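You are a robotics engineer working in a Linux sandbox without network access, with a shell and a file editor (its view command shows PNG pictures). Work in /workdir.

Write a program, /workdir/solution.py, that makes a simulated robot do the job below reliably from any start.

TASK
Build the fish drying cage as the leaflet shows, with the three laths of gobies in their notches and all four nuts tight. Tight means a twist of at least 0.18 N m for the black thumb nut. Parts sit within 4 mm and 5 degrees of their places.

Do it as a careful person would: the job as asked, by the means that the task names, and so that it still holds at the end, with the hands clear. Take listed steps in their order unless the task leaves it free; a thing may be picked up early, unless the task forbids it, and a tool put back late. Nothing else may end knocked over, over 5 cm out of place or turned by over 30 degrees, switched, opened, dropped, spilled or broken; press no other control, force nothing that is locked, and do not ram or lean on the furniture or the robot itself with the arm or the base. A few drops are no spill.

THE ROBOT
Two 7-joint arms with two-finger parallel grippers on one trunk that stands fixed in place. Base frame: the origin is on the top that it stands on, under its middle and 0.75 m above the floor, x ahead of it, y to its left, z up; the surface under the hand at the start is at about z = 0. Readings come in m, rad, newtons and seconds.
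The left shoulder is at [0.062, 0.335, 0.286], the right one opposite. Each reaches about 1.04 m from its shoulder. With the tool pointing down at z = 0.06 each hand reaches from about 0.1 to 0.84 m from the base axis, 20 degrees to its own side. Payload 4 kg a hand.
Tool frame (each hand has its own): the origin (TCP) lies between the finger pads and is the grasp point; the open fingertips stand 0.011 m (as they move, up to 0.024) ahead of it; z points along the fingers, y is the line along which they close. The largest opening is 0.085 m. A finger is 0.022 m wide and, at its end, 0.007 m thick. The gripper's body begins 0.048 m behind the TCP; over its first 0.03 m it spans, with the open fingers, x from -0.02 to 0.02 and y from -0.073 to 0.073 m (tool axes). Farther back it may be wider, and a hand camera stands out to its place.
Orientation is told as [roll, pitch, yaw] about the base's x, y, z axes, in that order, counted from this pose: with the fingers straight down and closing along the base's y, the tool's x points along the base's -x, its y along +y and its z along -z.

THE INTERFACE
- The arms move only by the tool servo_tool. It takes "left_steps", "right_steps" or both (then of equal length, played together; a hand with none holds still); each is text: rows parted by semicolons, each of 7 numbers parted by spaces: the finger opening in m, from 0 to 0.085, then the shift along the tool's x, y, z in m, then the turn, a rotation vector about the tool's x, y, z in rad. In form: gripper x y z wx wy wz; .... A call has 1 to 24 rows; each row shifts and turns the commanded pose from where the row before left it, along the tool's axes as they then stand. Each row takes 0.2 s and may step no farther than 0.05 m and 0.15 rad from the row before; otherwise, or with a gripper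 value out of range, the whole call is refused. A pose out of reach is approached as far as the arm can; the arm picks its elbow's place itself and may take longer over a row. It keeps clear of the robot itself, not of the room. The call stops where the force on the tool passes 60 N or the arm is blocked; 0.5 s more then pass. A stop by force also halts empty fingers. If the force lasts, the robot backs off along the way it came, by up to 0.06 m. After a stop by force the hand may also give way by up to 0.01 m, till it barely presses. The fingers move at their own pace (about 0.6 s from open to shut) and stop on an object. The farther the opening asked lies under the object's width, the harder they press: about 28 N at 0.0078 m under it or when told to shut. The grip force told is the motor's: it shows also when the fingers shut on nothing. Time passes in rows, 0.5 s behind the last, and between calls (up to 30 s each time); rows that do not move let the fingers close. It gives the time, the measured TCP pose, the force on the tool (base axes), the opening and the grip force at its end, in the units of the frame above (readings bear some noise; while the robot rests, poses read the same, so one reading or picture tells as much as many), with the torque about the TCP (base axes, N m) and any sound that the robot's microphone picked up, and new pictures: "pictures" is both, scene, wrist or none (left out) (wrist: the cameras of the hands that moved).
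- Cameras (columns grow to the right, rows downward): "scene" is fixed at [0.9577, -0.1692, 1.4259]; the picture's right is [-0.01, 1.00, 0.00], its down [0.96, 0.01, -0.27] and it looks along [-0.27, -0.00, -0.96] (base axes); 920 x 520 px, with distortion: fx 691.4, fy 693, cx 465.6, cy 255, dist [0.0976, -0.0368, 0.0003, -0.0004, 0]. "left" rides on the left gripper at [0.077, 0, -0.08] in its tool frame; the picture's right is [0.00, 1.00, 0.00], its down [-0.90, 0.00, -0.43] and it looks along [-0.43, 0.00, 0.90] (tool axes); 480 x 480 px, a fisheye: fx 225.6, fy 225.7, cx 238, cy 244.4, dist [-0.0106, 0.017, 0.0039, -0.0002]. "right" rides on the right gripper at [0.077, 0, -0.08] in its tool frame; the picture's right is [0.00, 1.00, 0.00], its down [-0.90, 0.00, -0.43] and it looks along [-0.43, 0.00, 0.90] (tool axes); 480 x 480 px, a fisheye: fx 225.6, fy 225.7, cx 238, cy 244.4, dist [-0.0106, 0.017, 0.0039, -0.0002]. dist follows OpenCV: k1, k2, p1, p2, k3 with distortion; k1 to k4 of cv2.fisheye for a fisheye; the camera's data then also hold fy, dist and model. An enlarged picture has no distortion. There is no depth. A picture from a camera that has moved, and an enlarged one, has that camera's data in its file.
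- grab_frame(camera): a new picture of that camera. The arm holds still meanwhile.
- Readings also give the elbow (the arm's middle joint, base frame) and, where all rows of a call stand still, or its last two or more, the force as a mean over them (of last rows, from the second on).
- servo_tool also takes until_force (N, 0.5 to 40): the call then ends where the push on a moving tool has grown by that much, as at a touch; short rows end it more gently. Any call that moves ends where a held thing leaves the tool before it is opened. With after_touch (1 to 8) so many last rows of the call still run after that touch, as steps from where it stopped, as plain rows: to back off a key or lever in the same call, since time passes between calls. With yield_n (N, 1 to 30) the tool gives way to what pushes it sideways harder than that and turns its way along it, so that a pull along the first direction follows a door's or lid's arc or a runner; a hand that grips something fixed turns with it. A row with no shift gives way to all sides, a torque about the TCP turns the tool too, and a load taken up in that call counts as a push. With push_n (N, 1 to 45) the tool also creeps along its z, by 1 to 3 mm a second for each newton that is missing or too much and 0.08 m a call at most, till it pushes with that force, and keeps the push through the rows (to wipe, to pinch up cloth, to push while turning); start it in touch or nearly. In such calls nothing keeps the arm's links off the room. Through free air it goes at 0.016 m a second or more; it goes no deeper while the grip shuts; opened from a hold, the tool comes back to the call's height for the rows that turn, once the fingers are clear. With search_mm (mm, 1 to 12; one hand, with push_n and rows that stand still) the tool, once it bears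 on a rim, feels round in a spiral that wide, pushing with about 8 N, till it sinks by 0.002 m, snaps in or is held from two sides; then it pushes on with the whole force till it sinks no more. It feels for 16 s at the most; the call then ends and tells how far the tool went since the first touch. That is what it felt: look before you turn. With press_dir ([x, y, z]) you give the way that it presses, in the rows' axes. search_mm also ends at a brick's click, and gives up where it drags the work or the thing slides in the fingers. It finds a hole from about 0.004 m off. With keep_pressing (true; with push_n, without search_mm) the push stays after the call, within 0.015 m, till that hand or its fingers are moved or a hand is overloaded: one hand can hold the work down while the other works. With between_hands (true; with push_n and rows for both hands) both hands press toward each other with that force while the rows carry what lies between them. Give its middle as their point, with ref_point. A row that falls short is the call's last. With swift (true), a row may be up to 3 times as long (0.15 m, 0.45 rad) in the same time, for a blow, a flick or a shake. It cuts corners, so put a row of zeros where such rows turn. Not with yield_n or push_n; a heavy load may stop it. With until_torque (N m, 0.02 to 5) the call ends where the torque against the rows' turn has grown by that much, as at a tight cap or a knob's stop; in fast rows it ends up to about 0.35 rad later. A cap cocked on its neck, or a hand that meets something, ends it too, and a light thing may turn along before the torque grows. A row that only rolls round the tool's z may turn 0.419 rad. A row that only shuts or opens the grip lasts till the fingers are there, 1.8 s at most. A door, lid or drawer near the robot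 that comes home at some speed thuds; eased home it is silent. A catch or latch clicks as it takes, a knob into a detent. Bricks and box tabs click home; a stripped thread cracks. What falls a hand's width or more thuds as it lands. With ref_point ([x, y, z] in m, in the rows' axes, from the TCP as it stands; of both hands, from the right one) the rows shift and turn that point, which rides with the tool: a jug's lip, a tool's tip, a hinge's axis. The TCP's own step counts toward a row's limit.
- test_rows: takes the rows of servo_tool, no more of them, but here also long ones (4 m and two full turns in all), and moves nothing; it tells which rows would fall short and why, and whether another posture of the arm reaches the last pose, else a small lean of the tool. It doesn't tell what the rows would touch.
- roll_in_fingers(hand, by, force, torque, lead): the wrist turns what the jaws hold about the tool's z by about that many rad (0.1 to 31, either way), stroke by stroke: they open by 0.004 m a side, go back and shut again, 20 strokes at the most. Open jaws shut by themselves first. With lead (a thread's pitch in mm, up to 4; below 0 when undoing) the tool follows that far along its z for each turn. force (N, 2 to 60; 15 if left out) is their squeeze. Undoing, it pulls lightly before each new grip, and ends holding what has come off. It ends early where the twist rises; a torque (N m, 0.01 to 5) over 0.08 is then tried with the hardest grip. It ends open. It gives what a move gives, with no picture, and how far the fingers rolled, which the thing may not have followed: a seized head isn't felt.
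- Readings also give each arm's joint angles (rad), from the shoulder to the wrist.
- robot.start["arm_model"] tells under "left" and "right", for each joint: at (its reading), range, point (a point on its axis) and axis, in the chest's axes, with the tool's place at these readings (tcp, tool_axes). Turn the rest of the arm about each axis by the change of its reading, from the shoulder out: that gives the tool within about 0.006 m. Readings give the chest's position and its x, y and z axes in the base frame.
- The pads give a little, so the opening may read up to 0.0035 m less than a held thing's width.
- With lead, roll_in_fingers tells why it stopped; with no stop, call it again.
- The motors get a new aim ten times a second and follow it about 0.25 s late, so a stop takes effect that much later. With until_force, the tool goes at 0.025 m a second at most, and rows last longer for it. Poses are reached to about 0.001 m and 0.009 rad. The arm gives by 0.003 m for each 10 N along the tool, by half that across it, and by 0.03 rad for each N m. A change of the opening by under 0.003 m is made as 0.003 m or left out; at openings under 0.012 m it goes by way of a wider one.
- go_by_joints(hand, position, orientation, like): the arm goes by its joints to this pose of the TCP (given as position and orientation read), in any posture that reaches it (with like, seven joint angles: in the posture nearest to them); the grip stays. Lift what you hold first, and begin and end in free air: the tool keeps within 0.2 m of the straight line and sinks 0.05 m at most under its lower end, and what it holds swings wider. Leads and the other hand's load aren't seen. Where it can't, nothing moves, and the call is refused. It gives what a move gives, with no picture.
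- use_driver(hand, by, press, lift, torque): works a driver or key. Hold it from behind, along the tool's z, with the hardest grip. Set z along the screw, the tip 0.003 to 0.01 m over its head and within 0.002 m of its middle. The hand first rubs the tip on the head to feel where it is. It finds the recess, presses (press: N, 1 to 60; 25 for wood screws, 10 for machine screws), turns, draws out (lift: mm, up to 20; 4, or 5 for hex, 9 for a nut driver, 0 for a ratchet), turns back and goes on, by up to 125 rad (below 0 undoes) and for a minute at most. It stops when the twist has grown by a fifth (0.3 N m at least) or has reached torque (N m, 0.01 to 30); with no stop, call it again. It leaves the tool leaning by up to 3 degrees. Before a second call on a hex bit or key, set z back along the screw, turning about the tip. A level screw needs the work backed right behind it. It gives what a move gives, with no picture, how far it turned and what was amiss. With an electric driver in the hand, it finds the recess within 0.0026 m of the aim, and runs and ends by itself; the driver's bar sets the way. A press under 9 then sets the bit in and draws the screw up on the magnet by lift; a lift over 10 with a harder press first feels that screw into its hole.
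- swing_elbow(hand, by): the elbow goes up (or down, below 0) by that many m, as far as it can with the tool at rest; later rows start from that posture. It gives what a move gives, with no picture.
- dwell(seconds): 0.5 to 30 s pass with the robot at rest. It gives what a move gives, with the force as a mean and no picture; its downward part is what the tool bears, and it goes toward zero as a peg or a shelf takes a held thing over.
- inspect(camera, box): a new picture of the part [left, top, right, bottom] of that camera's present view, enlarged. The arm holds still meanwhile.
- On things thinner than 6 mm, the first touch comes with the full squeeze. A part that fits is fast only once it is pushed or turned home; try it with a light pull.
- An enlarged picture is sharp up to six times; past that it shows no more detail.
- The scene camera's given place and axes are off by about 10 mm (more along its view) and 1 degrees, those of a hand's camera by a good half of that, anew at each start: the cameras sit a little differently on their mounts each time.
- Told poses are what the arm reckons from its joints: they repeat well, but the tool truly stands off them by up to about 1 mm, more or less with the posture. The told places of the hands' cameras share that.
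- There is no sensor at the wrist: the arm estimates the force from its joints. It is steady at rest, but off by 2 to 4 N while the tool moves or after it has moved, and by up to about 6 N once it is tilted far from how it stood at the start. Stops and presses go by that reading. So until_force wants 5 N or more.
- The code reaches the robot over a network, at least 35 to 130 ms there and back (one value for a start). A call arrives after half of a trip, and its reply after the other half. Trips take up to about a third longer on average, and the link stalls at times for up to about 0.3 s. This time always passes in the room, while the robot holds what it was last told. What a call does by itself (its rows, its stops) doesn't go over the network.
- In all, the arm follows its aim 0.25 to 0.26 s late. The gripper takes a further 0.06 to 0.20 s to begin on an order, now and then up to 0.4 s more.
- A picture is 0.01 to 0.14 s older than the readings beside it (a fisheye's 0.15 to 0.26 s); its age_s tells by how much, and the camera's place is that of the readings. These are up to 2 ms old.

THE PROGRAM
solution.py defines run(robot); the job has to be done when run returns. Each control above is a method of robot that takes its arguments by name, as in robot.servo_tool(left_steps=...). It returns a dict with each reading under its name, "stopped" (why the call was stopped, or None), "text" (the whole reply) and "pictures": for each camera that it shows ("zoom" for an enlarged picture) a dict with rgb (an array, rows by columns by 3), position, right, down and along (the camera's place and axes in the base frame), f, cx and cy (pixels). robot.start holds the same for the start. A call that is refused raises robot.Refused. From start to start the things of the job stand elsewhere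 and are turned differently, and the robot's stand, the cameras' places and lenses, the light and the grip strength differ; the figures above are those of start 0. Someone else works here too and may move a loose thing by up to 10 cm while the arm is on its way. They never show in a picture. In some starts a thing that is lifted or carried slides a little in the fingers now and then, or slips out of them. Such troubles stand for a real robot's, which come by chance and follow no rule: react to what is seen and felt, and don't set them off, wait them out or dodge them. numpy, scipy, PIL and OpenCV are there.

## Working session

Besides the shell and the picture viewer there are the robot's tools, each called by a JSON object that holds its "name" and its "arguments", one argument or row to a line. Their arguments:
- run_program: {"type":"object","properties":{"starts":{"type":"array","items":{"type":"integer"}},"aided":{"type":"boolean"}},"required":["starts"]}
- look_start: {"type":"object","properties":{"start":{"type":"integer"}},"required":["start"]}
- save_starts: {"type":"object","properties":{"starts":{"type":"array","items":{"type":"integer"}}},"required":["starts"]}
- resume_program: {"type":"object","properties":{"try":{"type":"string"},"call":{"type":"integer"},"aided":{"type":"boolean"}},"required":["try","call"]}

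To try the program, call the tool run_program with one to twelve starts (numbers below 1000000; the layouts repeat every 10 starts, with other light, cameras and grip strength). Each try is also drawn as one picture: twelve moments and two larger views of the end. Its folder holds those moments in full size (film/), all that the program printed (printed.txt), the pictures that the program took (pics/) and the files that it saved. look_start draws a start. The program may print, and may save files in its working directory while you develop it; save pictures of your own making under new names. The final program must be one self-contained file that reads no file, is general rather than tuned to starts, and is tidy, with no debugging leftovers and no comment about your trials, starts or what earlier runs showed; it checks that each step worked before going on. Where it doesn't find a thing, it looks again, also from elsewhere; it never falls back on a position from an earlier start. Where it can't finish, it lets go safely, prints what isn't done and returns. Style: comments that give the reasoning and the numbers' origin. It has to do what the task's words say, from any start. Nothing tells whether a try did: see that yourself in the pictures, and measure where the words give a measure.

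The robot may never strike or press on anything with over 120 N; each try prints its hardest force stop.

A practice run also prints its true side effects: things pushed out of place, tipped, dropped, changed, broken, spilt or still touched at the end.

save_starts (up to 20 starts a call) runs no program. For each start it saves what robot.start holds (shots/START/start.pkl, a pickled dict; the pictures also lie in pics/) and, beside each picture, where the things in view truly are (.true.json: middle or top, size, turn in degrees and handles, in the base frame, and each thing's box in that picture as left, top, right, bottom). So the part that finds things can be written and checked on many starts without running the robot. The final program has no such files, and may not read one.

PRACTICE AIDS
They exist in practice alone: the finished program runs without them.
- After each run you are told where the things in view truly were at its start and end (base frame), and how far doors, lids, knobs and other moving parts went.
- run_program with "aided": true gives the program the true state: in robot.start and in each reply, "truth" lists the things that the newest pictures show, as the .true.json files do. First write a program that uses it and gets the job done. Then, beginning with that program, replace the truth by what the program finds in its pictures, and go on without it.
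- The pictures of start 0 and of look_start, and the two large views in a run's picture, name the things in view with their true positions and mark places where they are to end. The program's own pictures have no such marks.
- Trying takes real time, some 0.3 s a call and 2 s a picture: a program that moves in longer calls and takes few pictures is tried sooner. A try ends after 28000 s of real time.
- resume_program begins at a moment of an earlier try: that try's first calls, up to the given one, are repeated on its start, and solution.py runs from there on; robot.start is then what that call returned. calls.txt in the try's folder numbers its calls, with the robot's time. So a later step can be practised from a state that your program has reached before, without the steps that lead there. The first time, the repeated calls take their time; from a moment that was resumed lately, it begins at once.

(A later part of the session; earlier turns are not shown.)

View /tmp/a.png

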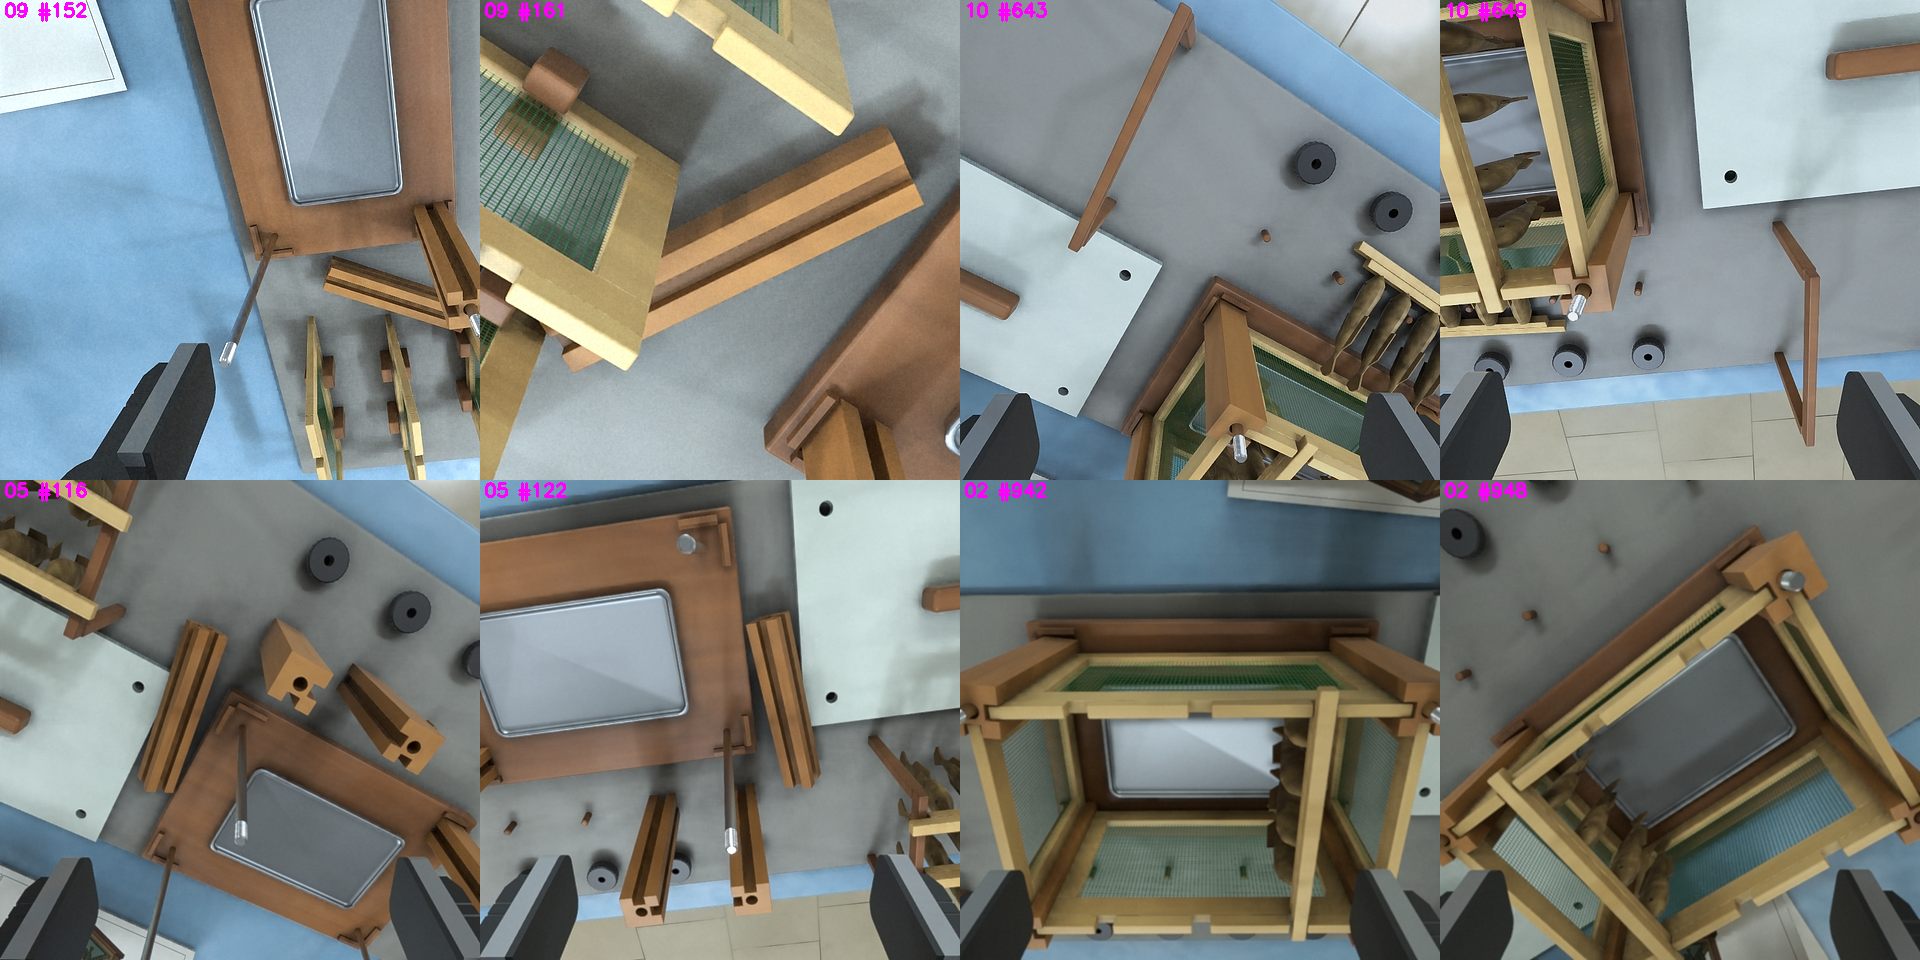

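```bash
cd /workdir && ls && wc -l src/*.py && cat src/10_head.py src/20_shapes.py
```

```text
build.sh
dev
pics
runs
shots
solution.py
src
start0
    82 src/10_head.py
   256 src/20_shapes.py
   229 src/30_vision.py
   186 src/40_search.py
   235 src/45_stray.py
   233 src/50_arms.py
   214 src/60_bench.py
   292 src/70_plan.py
   195 src/75_hands.py
   370 src/80_job.py
  2292 total
"""Builds the fish drying cage with two arms, guided by the hand cameras."""
import functools
import heapq
import itertools

import cv2
import numpy as np
from scipy.ndimage import gaussian_filter1d, maximum_filter, maximum_filter1d
from scipy.optimize import linear_sum_assignment
from scipy.spatial.transform import Rotation

MM = 1e-3
PI = np.pi
np.set_printoptions(precision=1, suppress=True, linewidth=200)  # DEBUG
NOTES = []  # DEBUG
def note(*a): NOTES.append(" ".join(str(x) for x in a))  # DEBUG


# ---------------------------------------------------------------- rigid motions (4 x 4 matrices)

def frame(position=(0, 0, 0), axes=None):
    T = np.eye(4)
    T[:3, 3] = position
    if axes is not None:
        T[:3, :3] = axes
    return T


def shift(x=0.0, y=0.0, z=0.0):
    return frame((x, y, z))


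def turn(x=0.0, y=0.0, z=0.0):
    return frame(axes=Rotation.from_rotvec([x, y, z]).as_matrix())


def twist(v):
    """A shift (first three numbers) and a rotation vector (last three) as one motion."""
    return shift(*v[:3]) @ turn(*v[3:])


def motions(shifts, turns):
    """Many motions at once, from their shifts and rotation vectors."""
    T = np.tile(np.eye(4), (len(turns), 1, 1))
    T[:, :3, :3], T[:, :3, 3] = Rotation.from_rotvec(turns).as_matrix(), shifts
    return T


def untwist(T):
    return np.r_[T[:3, 3], Rotation.from_matrix(T[:3, :3]).as_rotvec()]


def inverse(T):
    return frame(-T[:3, :3].T @ T[:3, 3], T[:3, :3].T)


def apply(T, points):
    return np.asarray(points) @ T[:3, :3].T + T[:3, 3]


def unit(v):
    return v / (np.linalg.norm(v, axis=-1, keepdims=True) + 1e-12)


def wrap(angle):
    return (angle + PI) % (2 * PI) - PI


def heading(T):
    """The direction of a frame's x axis seen from above."""
    return np.arctan2(T[1, 0], T[0, 0])


DOWN = turn(y=PI)  # the tool's axes at orientation [0, 0, 0]: fingers straight down


def looking_down(x, y, z, yaw):
    return shift(x, y, z) @ turn(z=yaw) @ DOWN


def raised(T, height):
    return shift(z=height) @ T


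# ---------------------------------------------------------------- the kit's parts
# Sizes are in mm, measured by triangulation in enlarged pictures of the parts. A part's origin is the
# middle of the face that it rests on, its x runs along its length and its z points up.

class Shape:
    """Edges that a picture can show (sampled every mm), and boxes that hide or block what is behind them."""

    def __init__(self):
        self.boxes, self.rows = [], []

    def edge(self, points, tangent, face_a, face_b, radius):
        """An edge between two faces (given by their outward normals), rounded with a radius."""
        count = len(points)
        columns = [np.broadcast_to(v, (count, 3)) for v in (points, tangent, face_a, face_b)]
        self.rows.append(np.c_[(*columns, np.full(count, radius), np.full(count, len(self.rows)), np.arange(count))])

    def line(self, start, end, face_a, face_b, radius):
        length = np.linalg.norm(end - start)
        along = np.arange(0.8 + radius, length - 0.8 - radius, 1.0)[:, None]
        self.edge(start + along * (end - start) / length, (end - start) / length, face_a, face_b, radius)

    def ring(self, centre, diameter, hole=False, radius=0.0, up=1):
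        angle = np.linspace(0, 2 * PI, max(20, int(PI * diameter)), endpoint=False)
        out = np.c_[np.cos(angle), np.sin(angle), 0 * angle]
        self.edge(centre + out * diameter / 2, np.cross([0, 0, 1], out), [0, 0, up], -out if hole else out, radius)

    def rod(self, x, y, low, high, diameter):
        """A round bar has no faces: it is an edge rounded with its own radius, once for each flank."""
        for way in (1, -1):
            self.edge([(x, y, z) for z in np.arange(low, high)], [0, 0, way], [0, 0, 0], [0, 0, 0], diameter / 2)

    def prism(self, outline, low, high, radius=0.4, axes=(0, 1, 2), hole=False, foot=True):
        """An outline (anticlockwise, in the first two of the axes) drawn out along the third axis."""
        def point(a, b, c):
            return np.array([a, b, c], float)[np.argsort(axes)]

        corners = np.array(outline, float)
        sides = unit(np.roll(corners, -1, 0) - corners)
        sign = -1 if hole else 1
        normals = [point(sign * s[1], -sign * s[0], 0) for s in sides]
        for i, (a, b) in enumerate(zip(corners, np.roll(corners, -1, 0))):
            self.line(point(*a, high), point(*b, high), point(0, 0, 1), normals[i], radius)
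            if foot:
                self.line(point(*a, low), point(*b, low), point(0, 0, -1), normals[i], radius)
            if sign * (sides[i - 1, 0] * sides[i, 1] - sides[i - 1, 1] * sides[i, 0]) > 0:
                self.line(point(*a, low), point(*a, high), normals[i - 1], normals[i], radius)

    def box(self, a, b):
        self.boxes.append([np.minimum(a, b), np.maximum(a, b)])

    def block(self, length, width, low, high, radius=0.4, foot=True):
        x, y = length / 2, width / 2
        self.box((-x, -y, low), (x, y, high))
        self.prism([(-x, -y), (x, -y), (x, y), (-x, y)], low, high, radius, foot=foot)

    def finish(self):
        table = np.vstack(self.rows) if self.rows else np.zeros((0, 15))
        self.points, self.radius = table[:, 0:3] * MM, table[:, 12] * MM
        self.tangent, self.face_a, self.face_b = table[:, 3:6], table[:, 6:9], table[:, 9:12]
        self.edge_id, self.rank = table[:, 13].astype(int), table[:, 14].astype(int)
        self.boxes = np.array(self.boxes, float) * MM
        low, high = self.boxes[:, 0].min(0), self.boxes[:, 1].max(0)
        self.corners = np.array(list(itertools.product(*zip(low, high))))
        self.middle, self.reach = (low + high) / 2, np.linalg.norm(high - low) / 2
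        return self


CORNERS = [(100, 65), (-100, 65), (-100, -65), (100, -65)]  # the rods, from the base's middle
BOARD, ROD_TIP = 20, 158  # the base's thickness, and how far the rods stand above it
TRAY = 144, 88, 10  # the drip tray in the middle of the base: length, width and the height of its rim
POST_HEIGHT, PANEL_HEIGHT, ROOF_THICKNESS, NUT_HEIGHT = 135, 133, 8, 16
NOTCHES, NOTCH_WIDTH, NOTCH_DEPTH = (55, 0, -55), 10.6, 9
FISH = (-44.5, -16.2, 16.2, 44.5)  # where they hang along a lath
RACK_HEIGHT = 107  # the laths' rack above the mat


def base_shape():
    """Its origin is the middle of the board's top, which the cage stands on."""
    s = Shape()
    s.block(244, 174, -BOARD, 0, radius=1.5)
    x, y = TRAY[0] / 2, TRAY[1] / 2
    for way in (1, -1):
        s.box((-x, way * (y - 4), 0), (x, way * y, TRAY[2]))
        s.box((way * (x - 4), -y, 0), (way * x, y, TRAY[2]))
    for x, y in CORNERS:
        # Near the board the steel mirrors the wood and shows no edge.
        s.rod(x, y, 25, ROD_TIP - 3, 6)
        s.ring((x, y, ROD_TIP), 6, radius=0.7)
        s.box((x - 2.2, y - 2.2, 0), (x + 2.2, y + 2.2, ROD_TIP))
    return s.finish()


def post_shape():
    """24 mm square with a 7.4 mm bore; the grooves, 7.4 mm wide and 6 mm deep, face +x and +y."""
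    s = Shape()
    a, g, d, h = 12, 3.7, 6, POST_HEIGHT
    s.prism([(-a, -a), (a, -a), (a, -g), (d, -g), (d, g), (a, g), (a, a), (g, a), (g, d), (-g, d), (-g, a), (-a, a)], 0, h)
    s.ring((0, 0, h), 7.4, hole=True)
    s.ring((0, 0, 0), 7.4, hole=True, up=-1)
    for low, high in (((-a, -a), (d, d)), ((d, -a), (a, -g)), ((-a, d), (-g, a)), ((g, g), (a, a))):
        s.box((*low, 0), (*high, h))
    return s.finish()


def panel_shape(length, notches):
    """A frame of 16 mm bars, 6 mm thick; a long panel's top bar is higher by the depth of its notches."""
    s = Shape()
    a, h, bar, t = length / 2, PANEL_HEIGHT, 16, 3
    floor = h - NOTCH_DEPTH if notches else h
    steps = [a] + [x + way * NOTCH_WIDTH / 2 for x in notches for way in (1, -1)] + [-a]
    top = [(a, h)]
    for right, left in zip(steps[1:-1:2], steps[2:-1:2]):
        top += [(right, h), (right, floor), (left, floor), (left, h)]
    s.prism([(-a, 0), (a, 0), *top, (-a, h)], -t, t, axes=(0, 2, 1))
    s.prism([(bar - a, bar), (a - bar, bar), (a - bar, floor - bar), (bar - a, floor - bar)], -t, t, axes=(0, 2, 1), hole=True)
    for right, left in zip(steps[::2], steps[1::2]):
        s.box((left, -t, floor - bar), (right, t, h))
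    for low, high in (((-a, floor - bar), (a, floor)), ((-a, 0), (a, bar)), ((-a, 0), (bar - a, floor)), ((a - bar, 0), (a, floor))):
        s.box((low[0], -t, low[1]), (high[0], t, high[1]))
    s.box((-a, -0.5, 0), (a, 0.5, floor))  # the gauze: edges behind it are not trusted
    return s.finish()


def lath_shape(with_fish=False):
    """An 8 mm square bar; a shorter one under it fits between the long panels and carries four fish."""
    s = Shape()
    s.prism([(-60, -7), (60, -7), (60, 0), (73.8, 0), (73.8, 8), (-73.8, 8), (-73.8, 0), (-60, 0)], -4, 4, axes=(0, 2, 1))
    s.box((-74, -4, 0), (74, 4, 8))
    s.box((-60, -4, -7), (60, 4, 0))
    for x in FISH:
        for half, depth, low, high in ((5, 9, -38, -14), (3, 11, -70, -38), (1, 7, -97, -70)):  # head, fins and tail
            depth = 1 if with_fish else depth
            s.box((x - half, -depth, low), (x + half, depth, high))
        for way in (1, -1) if with_fish else ():
            flank = np.array([(x + way * half, 0, z) for half, z in ((4.9, -13), (6.2, -24), (5.6, -38), (1.8, -81))])
            for start, end in zip(flank, flank[1:]):
                s.line(start, end, (0, 1, 0), (0, -1, 0), 0)
    return s.finish()


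def roof_shape():
    s = Shape()
    s.block(244, 174, 0, ROOF_THICKNESS, radius=0.1)
    s.block(69, 15.6, ROOF_THICKNESS, 33, radius=2.5, foot=False)
    for x, y in CORNERS:
        s.ring((x, y, ROOF_THICKNESS), 9, hole=True)
    return s.finish()


def nut_shape():
    """A knurled head, 28 mm over its ribs, on a hub that goes down."""
    s = Shape()
    s.ring((0, 0, NUT_HEIGHT), 27.6, radius=1.2)
    s.ring((0, 0, 4.5), 27.6, radius=0.6, up=-1)
    s.ring((0, 0, 0), 16.8, radius=0.3, up=-1)
    for z, up in ((NUT_HEIGHT, 1), (0, -1)):
        s.ring((0, 0, z), 6.6, hole=True, up=up)
    for x, y in ((13, 4.5), (11.4, 7.6), (9.7, 9.7), (7.6, 11.4), (4.5, 13)):
        s.box((-x, -y, 4.5), (x, y, NUT_HEIGHT))
        s.box((-0.6 * x, -0.6 * y, 0), (0.6 * x, 0.6 * y, 5.5))
    return s.finish()


def holder_shape(kind):
    """What a waiting part rests on, roughly and in that part's frame: a peg, a stand or the laths' rack."""
    s = Shape()
    if kind == "post":
        s.box((-3.5, -3.5, 0), (3.5, 3.5, 22))
    elif kind == "lath":
        for x, y in itertools.product((-66, 66), (-58, 58)):
            s.box((x - 5, 0, -8), (x + 5, 1.1 * y, 0))
            s.box((x - 5, y - 5, -RACK_HEIGHT), (x + 5, y + 5, 0))
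    else:
        for x, y in itertools.product((-35, 35), (-9.5, 9.5)):
            s.box((x - 7, y - 5, 0), (x + 7, y + 5, 30))
    return s.finish()


def fingertip(opening):
    """How far the tips stand ahead of the TCP: they swing on 57 mm links, from 11 mm (open) to 24 mm."""
    return min(24 * MM, np.sqrt(0.057 ** 2 - (opening / 2 - 4.8 * MM) ** 2) - 31.8 * MM)


@functools.cache
def gripper_shape(opening, with_camera=False):
    """The hand in its tool frame. Only the wide-open pads get edges: there they always stand alike."""
    s = Shape()
    d, tip = opening / 2 / MM, fingertip(opening) / MM
    for way in (1, -1):
        s.box((-11.5, way * (d - 0.3), tip - 38), (11.5, way * (d + 7.5), tip + 0.5))
        s.box((-8, way * (d + 7), tip - 38), (8, way * (d + 12), tip - 5))
        s.box((-20, way * max(d - 7, 1), tip - 60), (20, way * (d + 33), tip - 36))
        s.box((-20, way * max(d / 2 - 6, 1), -85), (20, way * (d / 2 + 50), tip - 50))
        if d > 42:
            # The pad's face is 22 by 37.3 mm with 5 mm corners; a pale strip runs 1.4 to 6.5 mm behind it.
            x, y, z = np.eye(3)
            s.line(-11 * x + way * d * y - 26 * z, -11 * x + way * d * y + 6 * z, -x, -way * y, 0)
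            s.line(-6 * x + way * d * y + 11 * z, 6 * x + way * d * y + 11 * z, z, -way * y, 0)
            s.line(11 * x + way * (d + 1.4) * y - 26 * z, 11 * x + way * (d + 1.4) * y + 5 * z, x, x, 0)
            s.line(11 * x + way * (d + 6.5) * y - 26 * z, 11 * x + way * (d + 6.5) * y + 5 * z, x, x, 0)
            s.line(11 * x + way * (d + 1.4) * y - 26.3 * z, 11 * x + way * (d + 6.5) * y - 26.3 * z, x, x, 0)
    s.box((-22, -40, -80), (22, 40, -47))
    s.box((-55, -55, -320), (55, 55, -80))
    if with_camera:
        s.box((20, -25, -110), (100, 25, -60))
    return s.finish()


SHAPES = {"base": base_shape(), "post": post_shape(), "short panel": panel_shape(116, ()),
          "long panel": panel_shape(186, NOTCHES), "lath": lath_shape(), "roof": roof_shape(),
          "nut": nut_shape()}
# The fish's flanks are good to a millimetre only, but they tell how a fallen lath has rolled about its bar.
FALLEN = dict(SHAPES, lath=lath_shape(with_fish=True))


def about_middle(kind, *rotation):
    return shift(*SHAPES[kind].middle) @ turn(*rotation) @ shift(*-SHAPES[kind].middle)


# The half turns that stand a part on its head and leave it the same.
FLIPS = {"post": about_middle("post", PI / np.sqrt(2), PI / np.sqrt(2)), "short panel": about_middle("short panel", PI)}


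class Body:
    """A thing with a pose in its parent's frame: a hand or the base, or (None) the robot's base frame."""

    def __init__(self, kind, pose, parent=None, shape=None):
        self.kind, self.pose, self.parent = kind, pose, parent
        self.shape = shape or SHAPES.get(kind)

    def chain(self, view=None):
        """The frames from the robot's base to this one; with a view, the hands as they stood for it."""
        link = view.hands.get(self, self) if view else self
        return (self.parent.chain(view) if self.parent else []) + [link]

    def place(self, view=None):
        T = np.eye(4)
        for link in self.chain(view):
            T = T @ link.pose
        return T

    def attach(self, parent):
        T = self.place()
        self.parent, self.pose = parent, inverse(parent.place()) @ T if parent else T


class Part(Body):
    """A part of the kit. While it is lost, its pose only tells where to begin to look for it."""

    lost = strayed = False

    def lose(self):
        self.attach(None)
        self.lost = self.strayed = True
```

```bash
cd /workdir && cat src/30_vision.py src/40_search.py
```

```text
# ---------------------------------------------------------------- pictures, and fitting shapes to them

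# A hand camera's place in its tool frame (task sheet; 0.445 rad is its tilt toward the fingers).
MOUNT = shift(0.077, 0, -0.0797) @ turn(y=-0.4448) @ turn(z=PI / 2)


def camera_frame(picture):
    axes = np.array([picture["right"], picture["down"], picture["along"]], float).T
    return frame(picture["position"], Rotation.from_matrix(axes).as_matrix())


class View:
    """One picture, the camera that took it and where the hands stood at the time."""

    def __init__(self, picture, camera, hands):
        self.rgb = np.asarray(picture["rgb"])[..., :3].astype(np.float32)
        self.camera, self.hands, self.stance = camera, hands, hands.get(camera.parent)
        self.focal = np.array([picture["f"], picture.get("fy", picture["f"])])
        self.centre = np.array([picture["cx"], picture["cy"]])
        self.fisheye = picture["dist"] if picture.get("model") == "fisheye" else None

    def eye(self):
        return self.camera.place(self)

    def project(self, points):
        """Pixels of points given in the base frame."""
        x, y, z = apply(inverse(self.eye()), np.atleast_2d(points)).T
        if self.fisheye is None:
            scale = 1 / np.maximum(z, 1e-6)
        else:
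            r = np.hypot(x, y) + 1e-12
            angle = np.arctan2(r, z)
            scale = angle * np.polyval([*self.fisheye[::-1], 1], angle ** 2) / r
        return self.centre + self.focal * np.c_[x, y] * scale[:, None]

    def inside(self, pixels, margin=5):
        height, width = self.rgb.shape[:2]
        ok = ((pixels > margin) & (pixels < (width - 1 - margin, height - 1 - margin))).all(1)
        if self.fisheye is not None:  # the lens lights a circle a little wider than the picture
            ok &= np.linalg.norm(pixels - self.centre, axis=1) < 0.51 * width - margin
        return ok

    def colours(self, pixels):
        pixels = pixels.astype(np.float32)
        return cv2.remap(self.rgb, pixels[..., 0], pixels[..., 1], cv2.INTER_LINEAR, borderMode=cv2.BORDER_REPLICATE)

    def hidden(self, points, bodies):
        """Which points have a box of one of the bodies between them and the camera."""
        eye = self.eye()[:3, 3]
        covered = np.zeros(len(points), bool)
        length = np.linalg.norm(points - eye, axis=1)
        for body in bodies:
            shape, to_body = body.chain(self)[-1].shape, inverse(body.place(self))
            start, lens = apply(to_body, points), apply(to_body, eye)
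            ray = unit(lens - start) + 1e-9
            near = np.flatnonzero(~covered & (np.linalg.norm(np.cross(shape.middle - start, ray), axis=1) < shape.reach))
            # The boxes are shrunk by 0.4 mm, so that a body does not hide its own edges.
            a = (shape.boxes[:, 0] + 0.4 * MM - start[near, None]) / ray[near, None]
            b = (shape.boxes[:, 1] - 0.4 * MM - start[near, None]) / ray[near, None]
            enter, leave = np.minimum(a, b).max(2), np.maximum(a, b).min(2)
            covered[near] = ((enter < leave) & (leave > 0.8 * MM) & (enter < length[near, None])).any(1)
        return covered


class Contour:
    """The visible edge points of one body in one view, and the picture's edge strength across each."""

    STEP = 0.5  # pixels between the readings across an edge

    def __init__(self, view, body, blockers):
        self.view, self.body = view, body
        shape, T, eye = body.chain(view)[-1].shape, body.place(view), view.eye()[:3, 3]
        core = shape.points - shape.radius[:, None] * (shape.face_a + shape.face_b)
        sight = unit(apply(inverse(T), eye) - core)
        facing = np.c_[(shape.face_a * sight).sum(1), (shape.face_b * sight).sum(1)]
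        # A rounded edge shows where the line of sight grazes it or, with both faces in view, in its middle.
        middle, grazed = unit(shape.face_a + shape.face_b), unit(np.cross(shape.tangent, sight))
        grazed[(grazed * middle).sum(1) < 0] *= -1
        crease = facing.min(1) > 0
        points = apply(T, core + shape.radius[:, None] * np.where(crease[:, None], middle, grazed))
        pixels = view.project(points)
        along = (view.project(points + 0.1 * MM * shape.tangent @ T[:3, :3].T) - pixels) * 10
        stride = np.ceil(3 / (np.linalg.norm(along, axis=1) + 0.01))  # one point in 3 pixels is enough
        keep = np.flatnonzero(((facing.max(1) > 0.05) | ~middle.any(1)) & view.inside(pixels) & (shape.rank % stride == 0))
        keep = keep[~view.hidden(points[keep], blockers)]
        self.points, self.pixels, self.crease = points[keep], pixels[keep], crease[keep]
        self.along = unit(along[keep])
        self.across = np.c_[self.along[:, 1], -self.along[:, 0]]
        # How many pixels an edge moves across itself for each metre that it moves along x, y and z.
        self.gain = np.array([((view.project(self.points + 0.1 * MM * axis) - self.pixels) * self.across).sum(1)
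                              for axis in np.eye(3)]).T / (0.1 * MM)
        self.scale = np.linalg.norm(self.gain, axis=1)
        # The points of one edge share their error (shading, blur), so an edge counts as 8 points at most;
        # a crease between two faces of one colour is less sure than an outline.
        crowd = np.bincount(shape.edge_id[keep], minlength=1)[shape.edge_id[keep]]
        self.weight = np.minimum(1, 8 / np.maximum(crowd, 1)) * np.where(self.crease, 0.3, 1.0)

    def __len__(self):
        return len(self.points)

    def strength(self, span):
        """Offsets across the edges (pixels), and the colour gradient there (grey levels a pixel)."""
        offsets = np.arange(-np.ceil(span) - 3, np.ceil(span) + 3.1, self.STEP)
        track = self.pixels[:, None] + offsets[:, None] * self.across[:, None]
        colours = sum(self.view.colours(track + k * self.along[:, None]) for k in (-2, -1, 0, 1, 2)) / 5
        gradient = gaussian_filter1d(colours, 0.9 / self.STEP, axis=1, order=1, mode="nearest") / self.STEP
        return offsets, np.linalg.norm(gradient, axis=2)

    def nearest_edges(self, doubt):
        """For each point the likeliest edge within about doubt (m): its offset in pixels and its strength."""
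        spread = np.clip(doubt * self.scale, 0.9, 25)
        offsets, g = self.strength(2.5 * spread.max())
        before, here, after = g[:, 2:-4], g[:, 3:-3], g[:, 4:-2]
        odds = (here >= before) * (here > after) * np.sqrt(here) * np.exp(-0.5 * (offsets[3:-3] / spread[:, None]) ** 2)
        i, j = np.arange(len(g)), odds.argmax(1)
        bend = np.minimum(before[i, j] - 2 * here[i, j] + after[i, j], -1e-6)
        offset = offsets[3:-3][j] + self.STEP * 0.5 * (before[i, j] - after[i, j]) / bend
        return offset, here[i, j] * (odds[i, j] > 0.05)

    def sensitivity(self, link):
        """Pixels across each edge for a small shift and turn of one frame, along and about its own axes."""
        for owner, sign in ((self.body, 1), (self.view.camera, -1)):
            T = np.eye(4)
            for part in owner.chain(self.view):
                T = T @ part.pose
                if part is link:
                    yield sign * np.c_[self.gain @ T[:3, :3], np.cross(self.points - T[:3, 3], self.gain) @ T[:3, :3]]

    def jacobian(self, links):
        return np.hstack([sum(self.sensitivity(link), np.zeros((len(self), 6))) for link in links])


FAINT = 2.5  # grey levels a pixel; grain and soft shadows stay below this


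def contours(views, bodies, blockers):
    found = (Contour(view, body, blockers) for view in views for body in bodies)
    return [c for c in found if len(c) > 3]


def fit(views, bodies, freedom, blockers, doubts=(1.0, 0.5, 0.3)):
    """Moves frames until the bodies' edges lie on the pictures' edges.

    freedom gives for each frame how far it may be off (mm and mrad, along and about its own axes); doubts
    (mm) is how far from their expected place edges are sought, round by round.
    """
    links = list(freedom)
    first = [link.pose for link in links]
    stiffness = 1 / (np.concatenate([freedom[link] for link in links]) * MM + 1e-7) ** 2
    for doubt in doubts:
        rows = []
        for c in contours(views, bodies, blockers):
            offset, strength = c.nearest_edges(doubt * MM)
            # An edge is good to half a pixel and a shape to 0.15 mm.
            error = np.hypot(0.5, max(0.15, 0.3 * doubt) * MM * c.scale)
            weight = c.weight * np.clip(strength / FAINT - 1, 0, 1)
            rows.append(np.c_[c.jacobian(links) / error[:, None], offset / error, weight])
        if not rows:
            return
        table = np.vstack(rows)
        J, offset, weight = table[:, :-2], table[:, -2], table[:, -1]
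        moved = np.concatenate([untwist(inverse(a) @ link.pose) for a, link in zip(first, links)])
        step = np.zeros(len(moved))
        for tolerance in (3, 2, 1.5, 1, 1, 1):  # reweighting lets wrong matches drop out
            w = weight / (1 + ((offset - J @ step) / tolerance) ** 2)
            step = np.linalg.solve(J.T @ (w[:, None] * J) + np.diag(stiffness), J.T @ (w * offset) - stiffness * moved)
        for link, part in zip(links, step.reshape(-1, 6)):
            link.pose = link.pose @ twist(part)


def sweep(views, bodies, link, spans, blockers, step=0.7):
    """Tries a whole grid of poses of one frame and takes the best: it can't be caught by a nearby wrong edge.

    spans (mm and mrad) bound the grid, and step (mm) is about how far the edges move from one try to the next.
    """
    found = contours(views, bodies, blockers)
    if not found:
        return
    J = np.vstack([c.jacobian([link]) for c in found])
    scale = np.concatenate([c.scale for c in found])
    weight = np.concatenate([np.sqrt(c.weight) for c in found])
    spans = np.array(spans) * MM
    travel = spans * np.percentile(np.abs(J) / scale[:, None], 85, axis=0)
    counts = np.minimum(np.ceil(travel / (step * MM)), 16).astype(int)
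    grid = np.array(list(itertools.product(*(np.arange(-n, n + 1) * s / max(n, 1) for n, s in zip(counts, spans)))))
    reach = min((np.abs(J) @ spans).max(), 150)
    tables = []
    for c in found:
        g = np.clip(c.strength(reach)[1] / FAINT - 1, 0, 3) / 3
        g = maximum_filter1d(g, max(1, int(step * MM * np.median(c.scale) / c.STEP)), axis=1)
        tables.append(g - gaussian_filter1d(g, 4 * MM * np.median(c.scale) / c.STEP, axis=1))  # no gain from clutter
    table = np.vstack(tables)
    some = np.arange(0, len(J), int(np.ceil(len(J) / (600 if len(grid) < 1e5 else 250))))
    middle, scores = table.shape[1] // 2, []
    for chunk in np.array_split(grid, len(grid) // 2000 + 1):
        index = np.clip(np.rint(chunk @ J[some].T / Contour.STEP) + middle, 0, 2 * middle).astype(int)
        scores.append(table[some, index] @ weight[some])
    link.pose = link.pose @ twist(grid[np.concatenate(scores).argmax()])


def agreement(views, body, blockers):
    """The share of a body's visible outline that has an edge within 0.5 mm (or 1 pixel), and its point count."""
    hits = total = count = 0
    for c in contours(views, [body], blockers):
        offset, strength = c.nearest_edges(0.3 * MM)
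        weight = np.sqrt(c.weight)
        hits += weight @ ((np.abs(offset) < np.maximum(1.0, 0.5 * MM * c.scale)) & (strength > FAINT))
        total += weight.sum()
        count += len(c)
    return hits / max(total, 1e-9), count


def refit(views, body, link, spans, freedom, blockers, gain):
    """Fits a frame where it should be, and again after a sweep through the spans; returns the agreement.

    The swept pose is kept only if it agrees better by gain, since one viewpoint leaves depth vague.
    """
    first, results = link.pose, []
    for far in (False, True):
        link.pose = first
        if far:
            sweep(views, [body], link, spans, blockers, step=1.2)
        fit(views, [body], {link: freedom}, blockers, (1.0, 0.7, 0.5, 0.3))
        results.append((agreement(views, body, blockers)[0], link.pose))
    note("   refit %.2f %.2f" % (results[0][0], results[1][0]), *(untwist(inverse(first) @ T) * 1e3 for _, T in results))  # DEBUG
    share, link.pose = results[int(results[1][0] > results[0][0] + gain)]
    return share


# ---------------------------------------------------------------- finding parts

# Rough colours of the top faces as ranges of warmth, (red - blue) / (red + blue), and of brightness. The
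# ranges are wide because every camera has its own cast; the edges tell the rest.
WOOD, PALE, BLACK = ((0.09, 1), (30, 255)), ((-0.25, 0.13), (100, 255)), ((-0.25, 0.22), (0, 130))
SYMMETRY = {"nut": 0, "post": 2 * PI}  # the turn after which a top face looks the same; else half a turn


def top_outline(kind, rest):
    """The edge points and directions of the largest face that looks up when the part rests in this pose."""
    shape = SHAPES[kind]
    points, tangent = apply(rest, shape.points), shape.tangent @ rest[:3, :3].T
    faces = [face @ rest[:3, :3].T for face in (shape.face_a, shape.face_b)]
    up = np.maximum(faces[0][:, 2], faces[1][:, 2]) > 0.9
    levels = np.rint(points[:, 2] / MM)
    values, counts = np.unique(levels[up], return_counts=True)
    level = values[counts >= 0.8 * counts.max()].max()
    keep = up & (levels == level)
    inward = -np.where(faces[0][:, 2:] > 0.9, faces[1], faces[0])
    return points[keep], tangent[keep], inward[keep]


def coloured(kind, rgb):
    warmth, brightness = (rgb[..., 0] - rgb[..., 2]) / (rgb[..., 0] + rgb[..., 2] + 1), rgb.mean(-1)
    (cold, warm), (dark, bright) = {"roof": PALE, "nut": BLACK}.get(kind, WOOD)
    return (cold <= warmth) & (warmth <= warm) & (dark <= brightness) & (brightness <= bright)


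def edge_field(flat, faint):
    """Edges as complex numbers of size up to 1 with twice their angle, so that their sign plays no part.

    flat holds the logarithms of the colours; gradients under faint fade out.
    """
    gradient = cv2.Sobel(flat, -1, 1, 0) / 8 + 1j * cv2.Sobel(flat, -1, 0, 1) / 8
    return (gradient ** 2).sum(2) / ((np.abs(gradient) ** 2).sum(2) + faint ** 2)


def edge_map(views, xs, ys, z, blockers):
    """The views' edges laid on a level plane and averaged: only edges that lie in that plane add up."""
    def plane(every):
        x, y = np.meshgrid(xs[::every], ys[::every])
        return np.stack([x, y, 0 * x + z], -1)

    size, pitch = (len(xs), len(ys)), xs[1] - xs[0]
    total, weights = np.zeros(size[::-1], np.complex64), np.zeros(size[::-1], np.float32)
    fine, coarse = plane(1), plane(4)
    for view in views:
        spots, eye = coarse.reshape(-1, 3), view.eye()[:3, 3]
        steepness = np.clip(unit(eye - spots)[:, 2], 0, 1)
        weight = steepness ** 3 * (steepness > 0.5) * view.inside(view.project(spots)) * ~view.hidden(spots, blockers)
        weight = cv2.resize(cv2.erode(weight.reshape(coarse.shape[:2]).astype(np.float32), None), size)
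        flat = np.log(view.colours(view.project(fine.reshape(-1, 3)).reshape(*size[::-1], 2)) + 20)
        total += weight * edge_field(cv2.GaussianBlur(flat, None, 0.8), 0.06)  # a step of about 10 % in brightness
        weights += weight
    return total / (weights + 0.3)


def proposals(views, kind, rest, area, count, blockers):
    """The poses within an area (low and high x, y) where the outline of a part's top matches best."""
    points, tangent, _ = top_outline(kind, rest)
    radius = np.linalg.norm(points[:, :2], axis=1).max()
    pitch = 3 * MM if kind in ("base", "roof") else 1.5 * MM if radius < 0.03 else 2 * MM
    border = int(radius / pitch) + 2
    xs, ys = (np.arange(low - border * pitch, high + border * pitch, pitch) for low, high in zip(*area))
    edges = edge_map(views, xs, ys, points[0, 2], blockers)
    planes = np.ascontiguousarray(edges.real), np.ascontiguousarray(edges.imag)
    some = np.linspace(0, len(points) - 1, 44).astype(int)
    places, normals = points[some, :2] @ (1, 1j) / pitch, -(tangent[some, :2] @ (1, 1j)) ** 2
    height, width = len(ys) - 2 * border, len(xs) - 2 * border
    best, best_yaw = np.full((height, width), -1, np.float32), np.zeros((height, width), np.float32)
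    period = SYMMETRY.get(kind, PI) if rest[2, 2] > 0.9 else 2 * PI
    for yaw in np.arange(0, period + 1e-6, 1.8 * pitch / radius):
        score = np.zeros_like(best)
        for place, normal in zip(np.round(places * np.exp(1j * yaw)), normals * np.exp(2j * yaw) / len(some)):
            row, column = border + int(place.imag), border + int(place.real)
            for part, share in zip(planes, (normal.real, normal.imag)):
                cv2.scaleAdd(part[row:row + height, column:column + width], float(share), score, score)
        best_yaw[score > best] = yaw
        best = np.maximum(best, score)
    found = []
    for _ in range(count):
        row, column = np.unravel_index(best.argmax(), best.shape)
        yaw = float(best_yaw[row, column])
        if best[row, column] > 0.2:  # a part scores 0.5 to 0.8, a bare top 0
            found.append(shift(xs[column + border], ys[row + border]) @ turn(z=yaw) @ rest)
        reach = np.ptp(points[:, :2], axis=0) / 2 / pitch + 5
        cv2.ellipse(best, (int(column), int(row)), tuple(int(r) for r in reach), np.degrees(yaw), 0, 360, -1, -1)
    return found


def looks_right(views, body, blockers):
    """Whether the face that looks up has the colour of that kind of part."""
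    T = body.place()
    points, _, inward = top_outline(body.kind, T)
    points = (points + 2.5 * MM * inward)[::5]
    colours = []
    for view in views:
        pixels = view.project(points)
        pixels = pixels[view.inside(pixels) & ~view.hidden(points, blockers)]
        if len(pixels):
            colours.append(view.colours(pixels[None])[0])
    if not colours:
        return False
    red, green, blue = np.vstack(colours).T
    measured = np.percentile((red - blue) / (red + blue + 1), 70), np.median(red + green + blue) / 3
    ranges = {"roof": PALE, "nut": BLACK}.get(body.kind, WOOD)
    return all(low <= value <= high for value, (low, high) in zip(measured, ranges))


def overlap(a, b, margin=0.0):
    """Whether any box of one body reaches into a box of the other, by the separating axis test."""
    T = inverse(a.place()) @ b.place()
    if np.linalg.norm(apply(T, b.shape.middle) - a.shape.middle) > a.shape.reach + b.shape.reach + margin:
        return False
    own, other = np.eye(3), T[:3, :3].T
    axes = np.vstack([own, other, np.cross(own[:, None], other[None]).reshape(-1, 3)])
    axes = unit(axes[np.linalg.norm(axes, axis=1) > 0.05])
    spread_a = np.ptp(a.shape.boxes, axis=1) / 2 @ np.abs(own @ axes.T)
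    spread_b = np.ptp(b.shape.boxes, axis=1) / 2 @ np.abs(other @ axes.T)
    apart = (a.shape.boxes.mean(1) @ axes.T)[:, None] - (apply(T, b.shape.boxes.mean(1)) @ axes.T)[None]
    return bool((np.abs(apart) < spread_a[:, None] + spread_b[None] + margin).all(2).any())


def standing(body):
    """Whether a part is the right way up, to within the 0.3 rad that a panel can lean in its stand."""
    return body.place()[2, 2] > 0.95


def play_of(body, slide, spin, lift=0.0, tilt=0.0):
    """Bounds for a resting part's pose (mm and mrad), in level axes; a standing panel leans in its stand."""
    bounds = np.array([slide, slide, lift, tilt, tilt, spin], float)
    if body.kind == "nut" and abs(body.place()[2, 2]) > 0.95:
        bounds[5] = 0
    if "panel" in body.kind and standing(body):
        bounds[[1, 3]] = 2 * slide, 20 if lift else 45 * slide
    return bounds


SURE = 0.62  # a part agrees with 0.7 to 0.95 of its outline where it is, and with under 0.6 elsewhere


def lay_on(views, body, blockers, slide):
    """Fits a resting part that is known to within slide (mm); returns how well it then agrees."""
    spin = 30 * slide if body.kind == "post" and standing(body) else min(slide / body.shape.reach, 100)
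    height, results = body.pose[2, 3], []
    for _ in range(3):  # a sweep holds only for small moves, so it is repeated from its result
        body.pose = raised(body.pose, height - body.pose[2, 3])
        level = Body("frame", shift(*body.pose[:3, 3]) @ turn(z=heading(body.pose)))
        body.attach(level)
        sweep(views, [body], level, play_of(body, slide, spin), blockers, step=max(0.7, slide / 4))
        fit(views, [body], {level: play_of(body, slide, spin, 0.5, 3)}, blockers, (1.5, 1.0, 0.7, 0.5, 0.3))
        body.attach(None)
        share, count = agreement(views, body, blockers)
        results.append((share * (count >= 15), body.pose))
        if not 0.4 < share < 0.9:
            break
    share, body.pose = max(results, key=lambda result: result[0])
    return share


def still_there(views, body, blockers):
    """False only if enough of a part's place is in view and nothing like it is within 3 mm."""
    twin = Body(body.kind, body.place())
    blockers = [twin] + [other for other in blockers if other is not body]
    share, count = agreement(views, twin, blockers)
    note("   there %.2f" % share, count)  # DEBUG
    return count < 25 or share > 0.5 or lay_on(views, twin, blockers, 3) > 0.5


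def find(views, kind, rest, area, count, known):
    """Up to count parts of a kind, best first, that stand clear of the known bodies."""
    hands = [body for body in known if body.kind == "hand"]
    rated = []
    for pose in proposals(views, kind, rest, area, count + 5, hands):
        body = Part(kind, pose)
        if looks_right(views, body, known) and not any(overlap(body, other, -2 * MM) for other in known):
            share = lay_on(views, body, known + [body], 5)
            note("     ", kind, body.pose[:3, 3] * 1e3, round(share, 2))  # DEBUG
            rated.append((share, body))
    found = []
    for share, body in sorted(rated, key=lambda entry: -entry[0]):
        if share > SURE and len(found) < count and not any(overlap(body, other, -1 * MM) for other in known + found):
            found.append(body)
    return found
```

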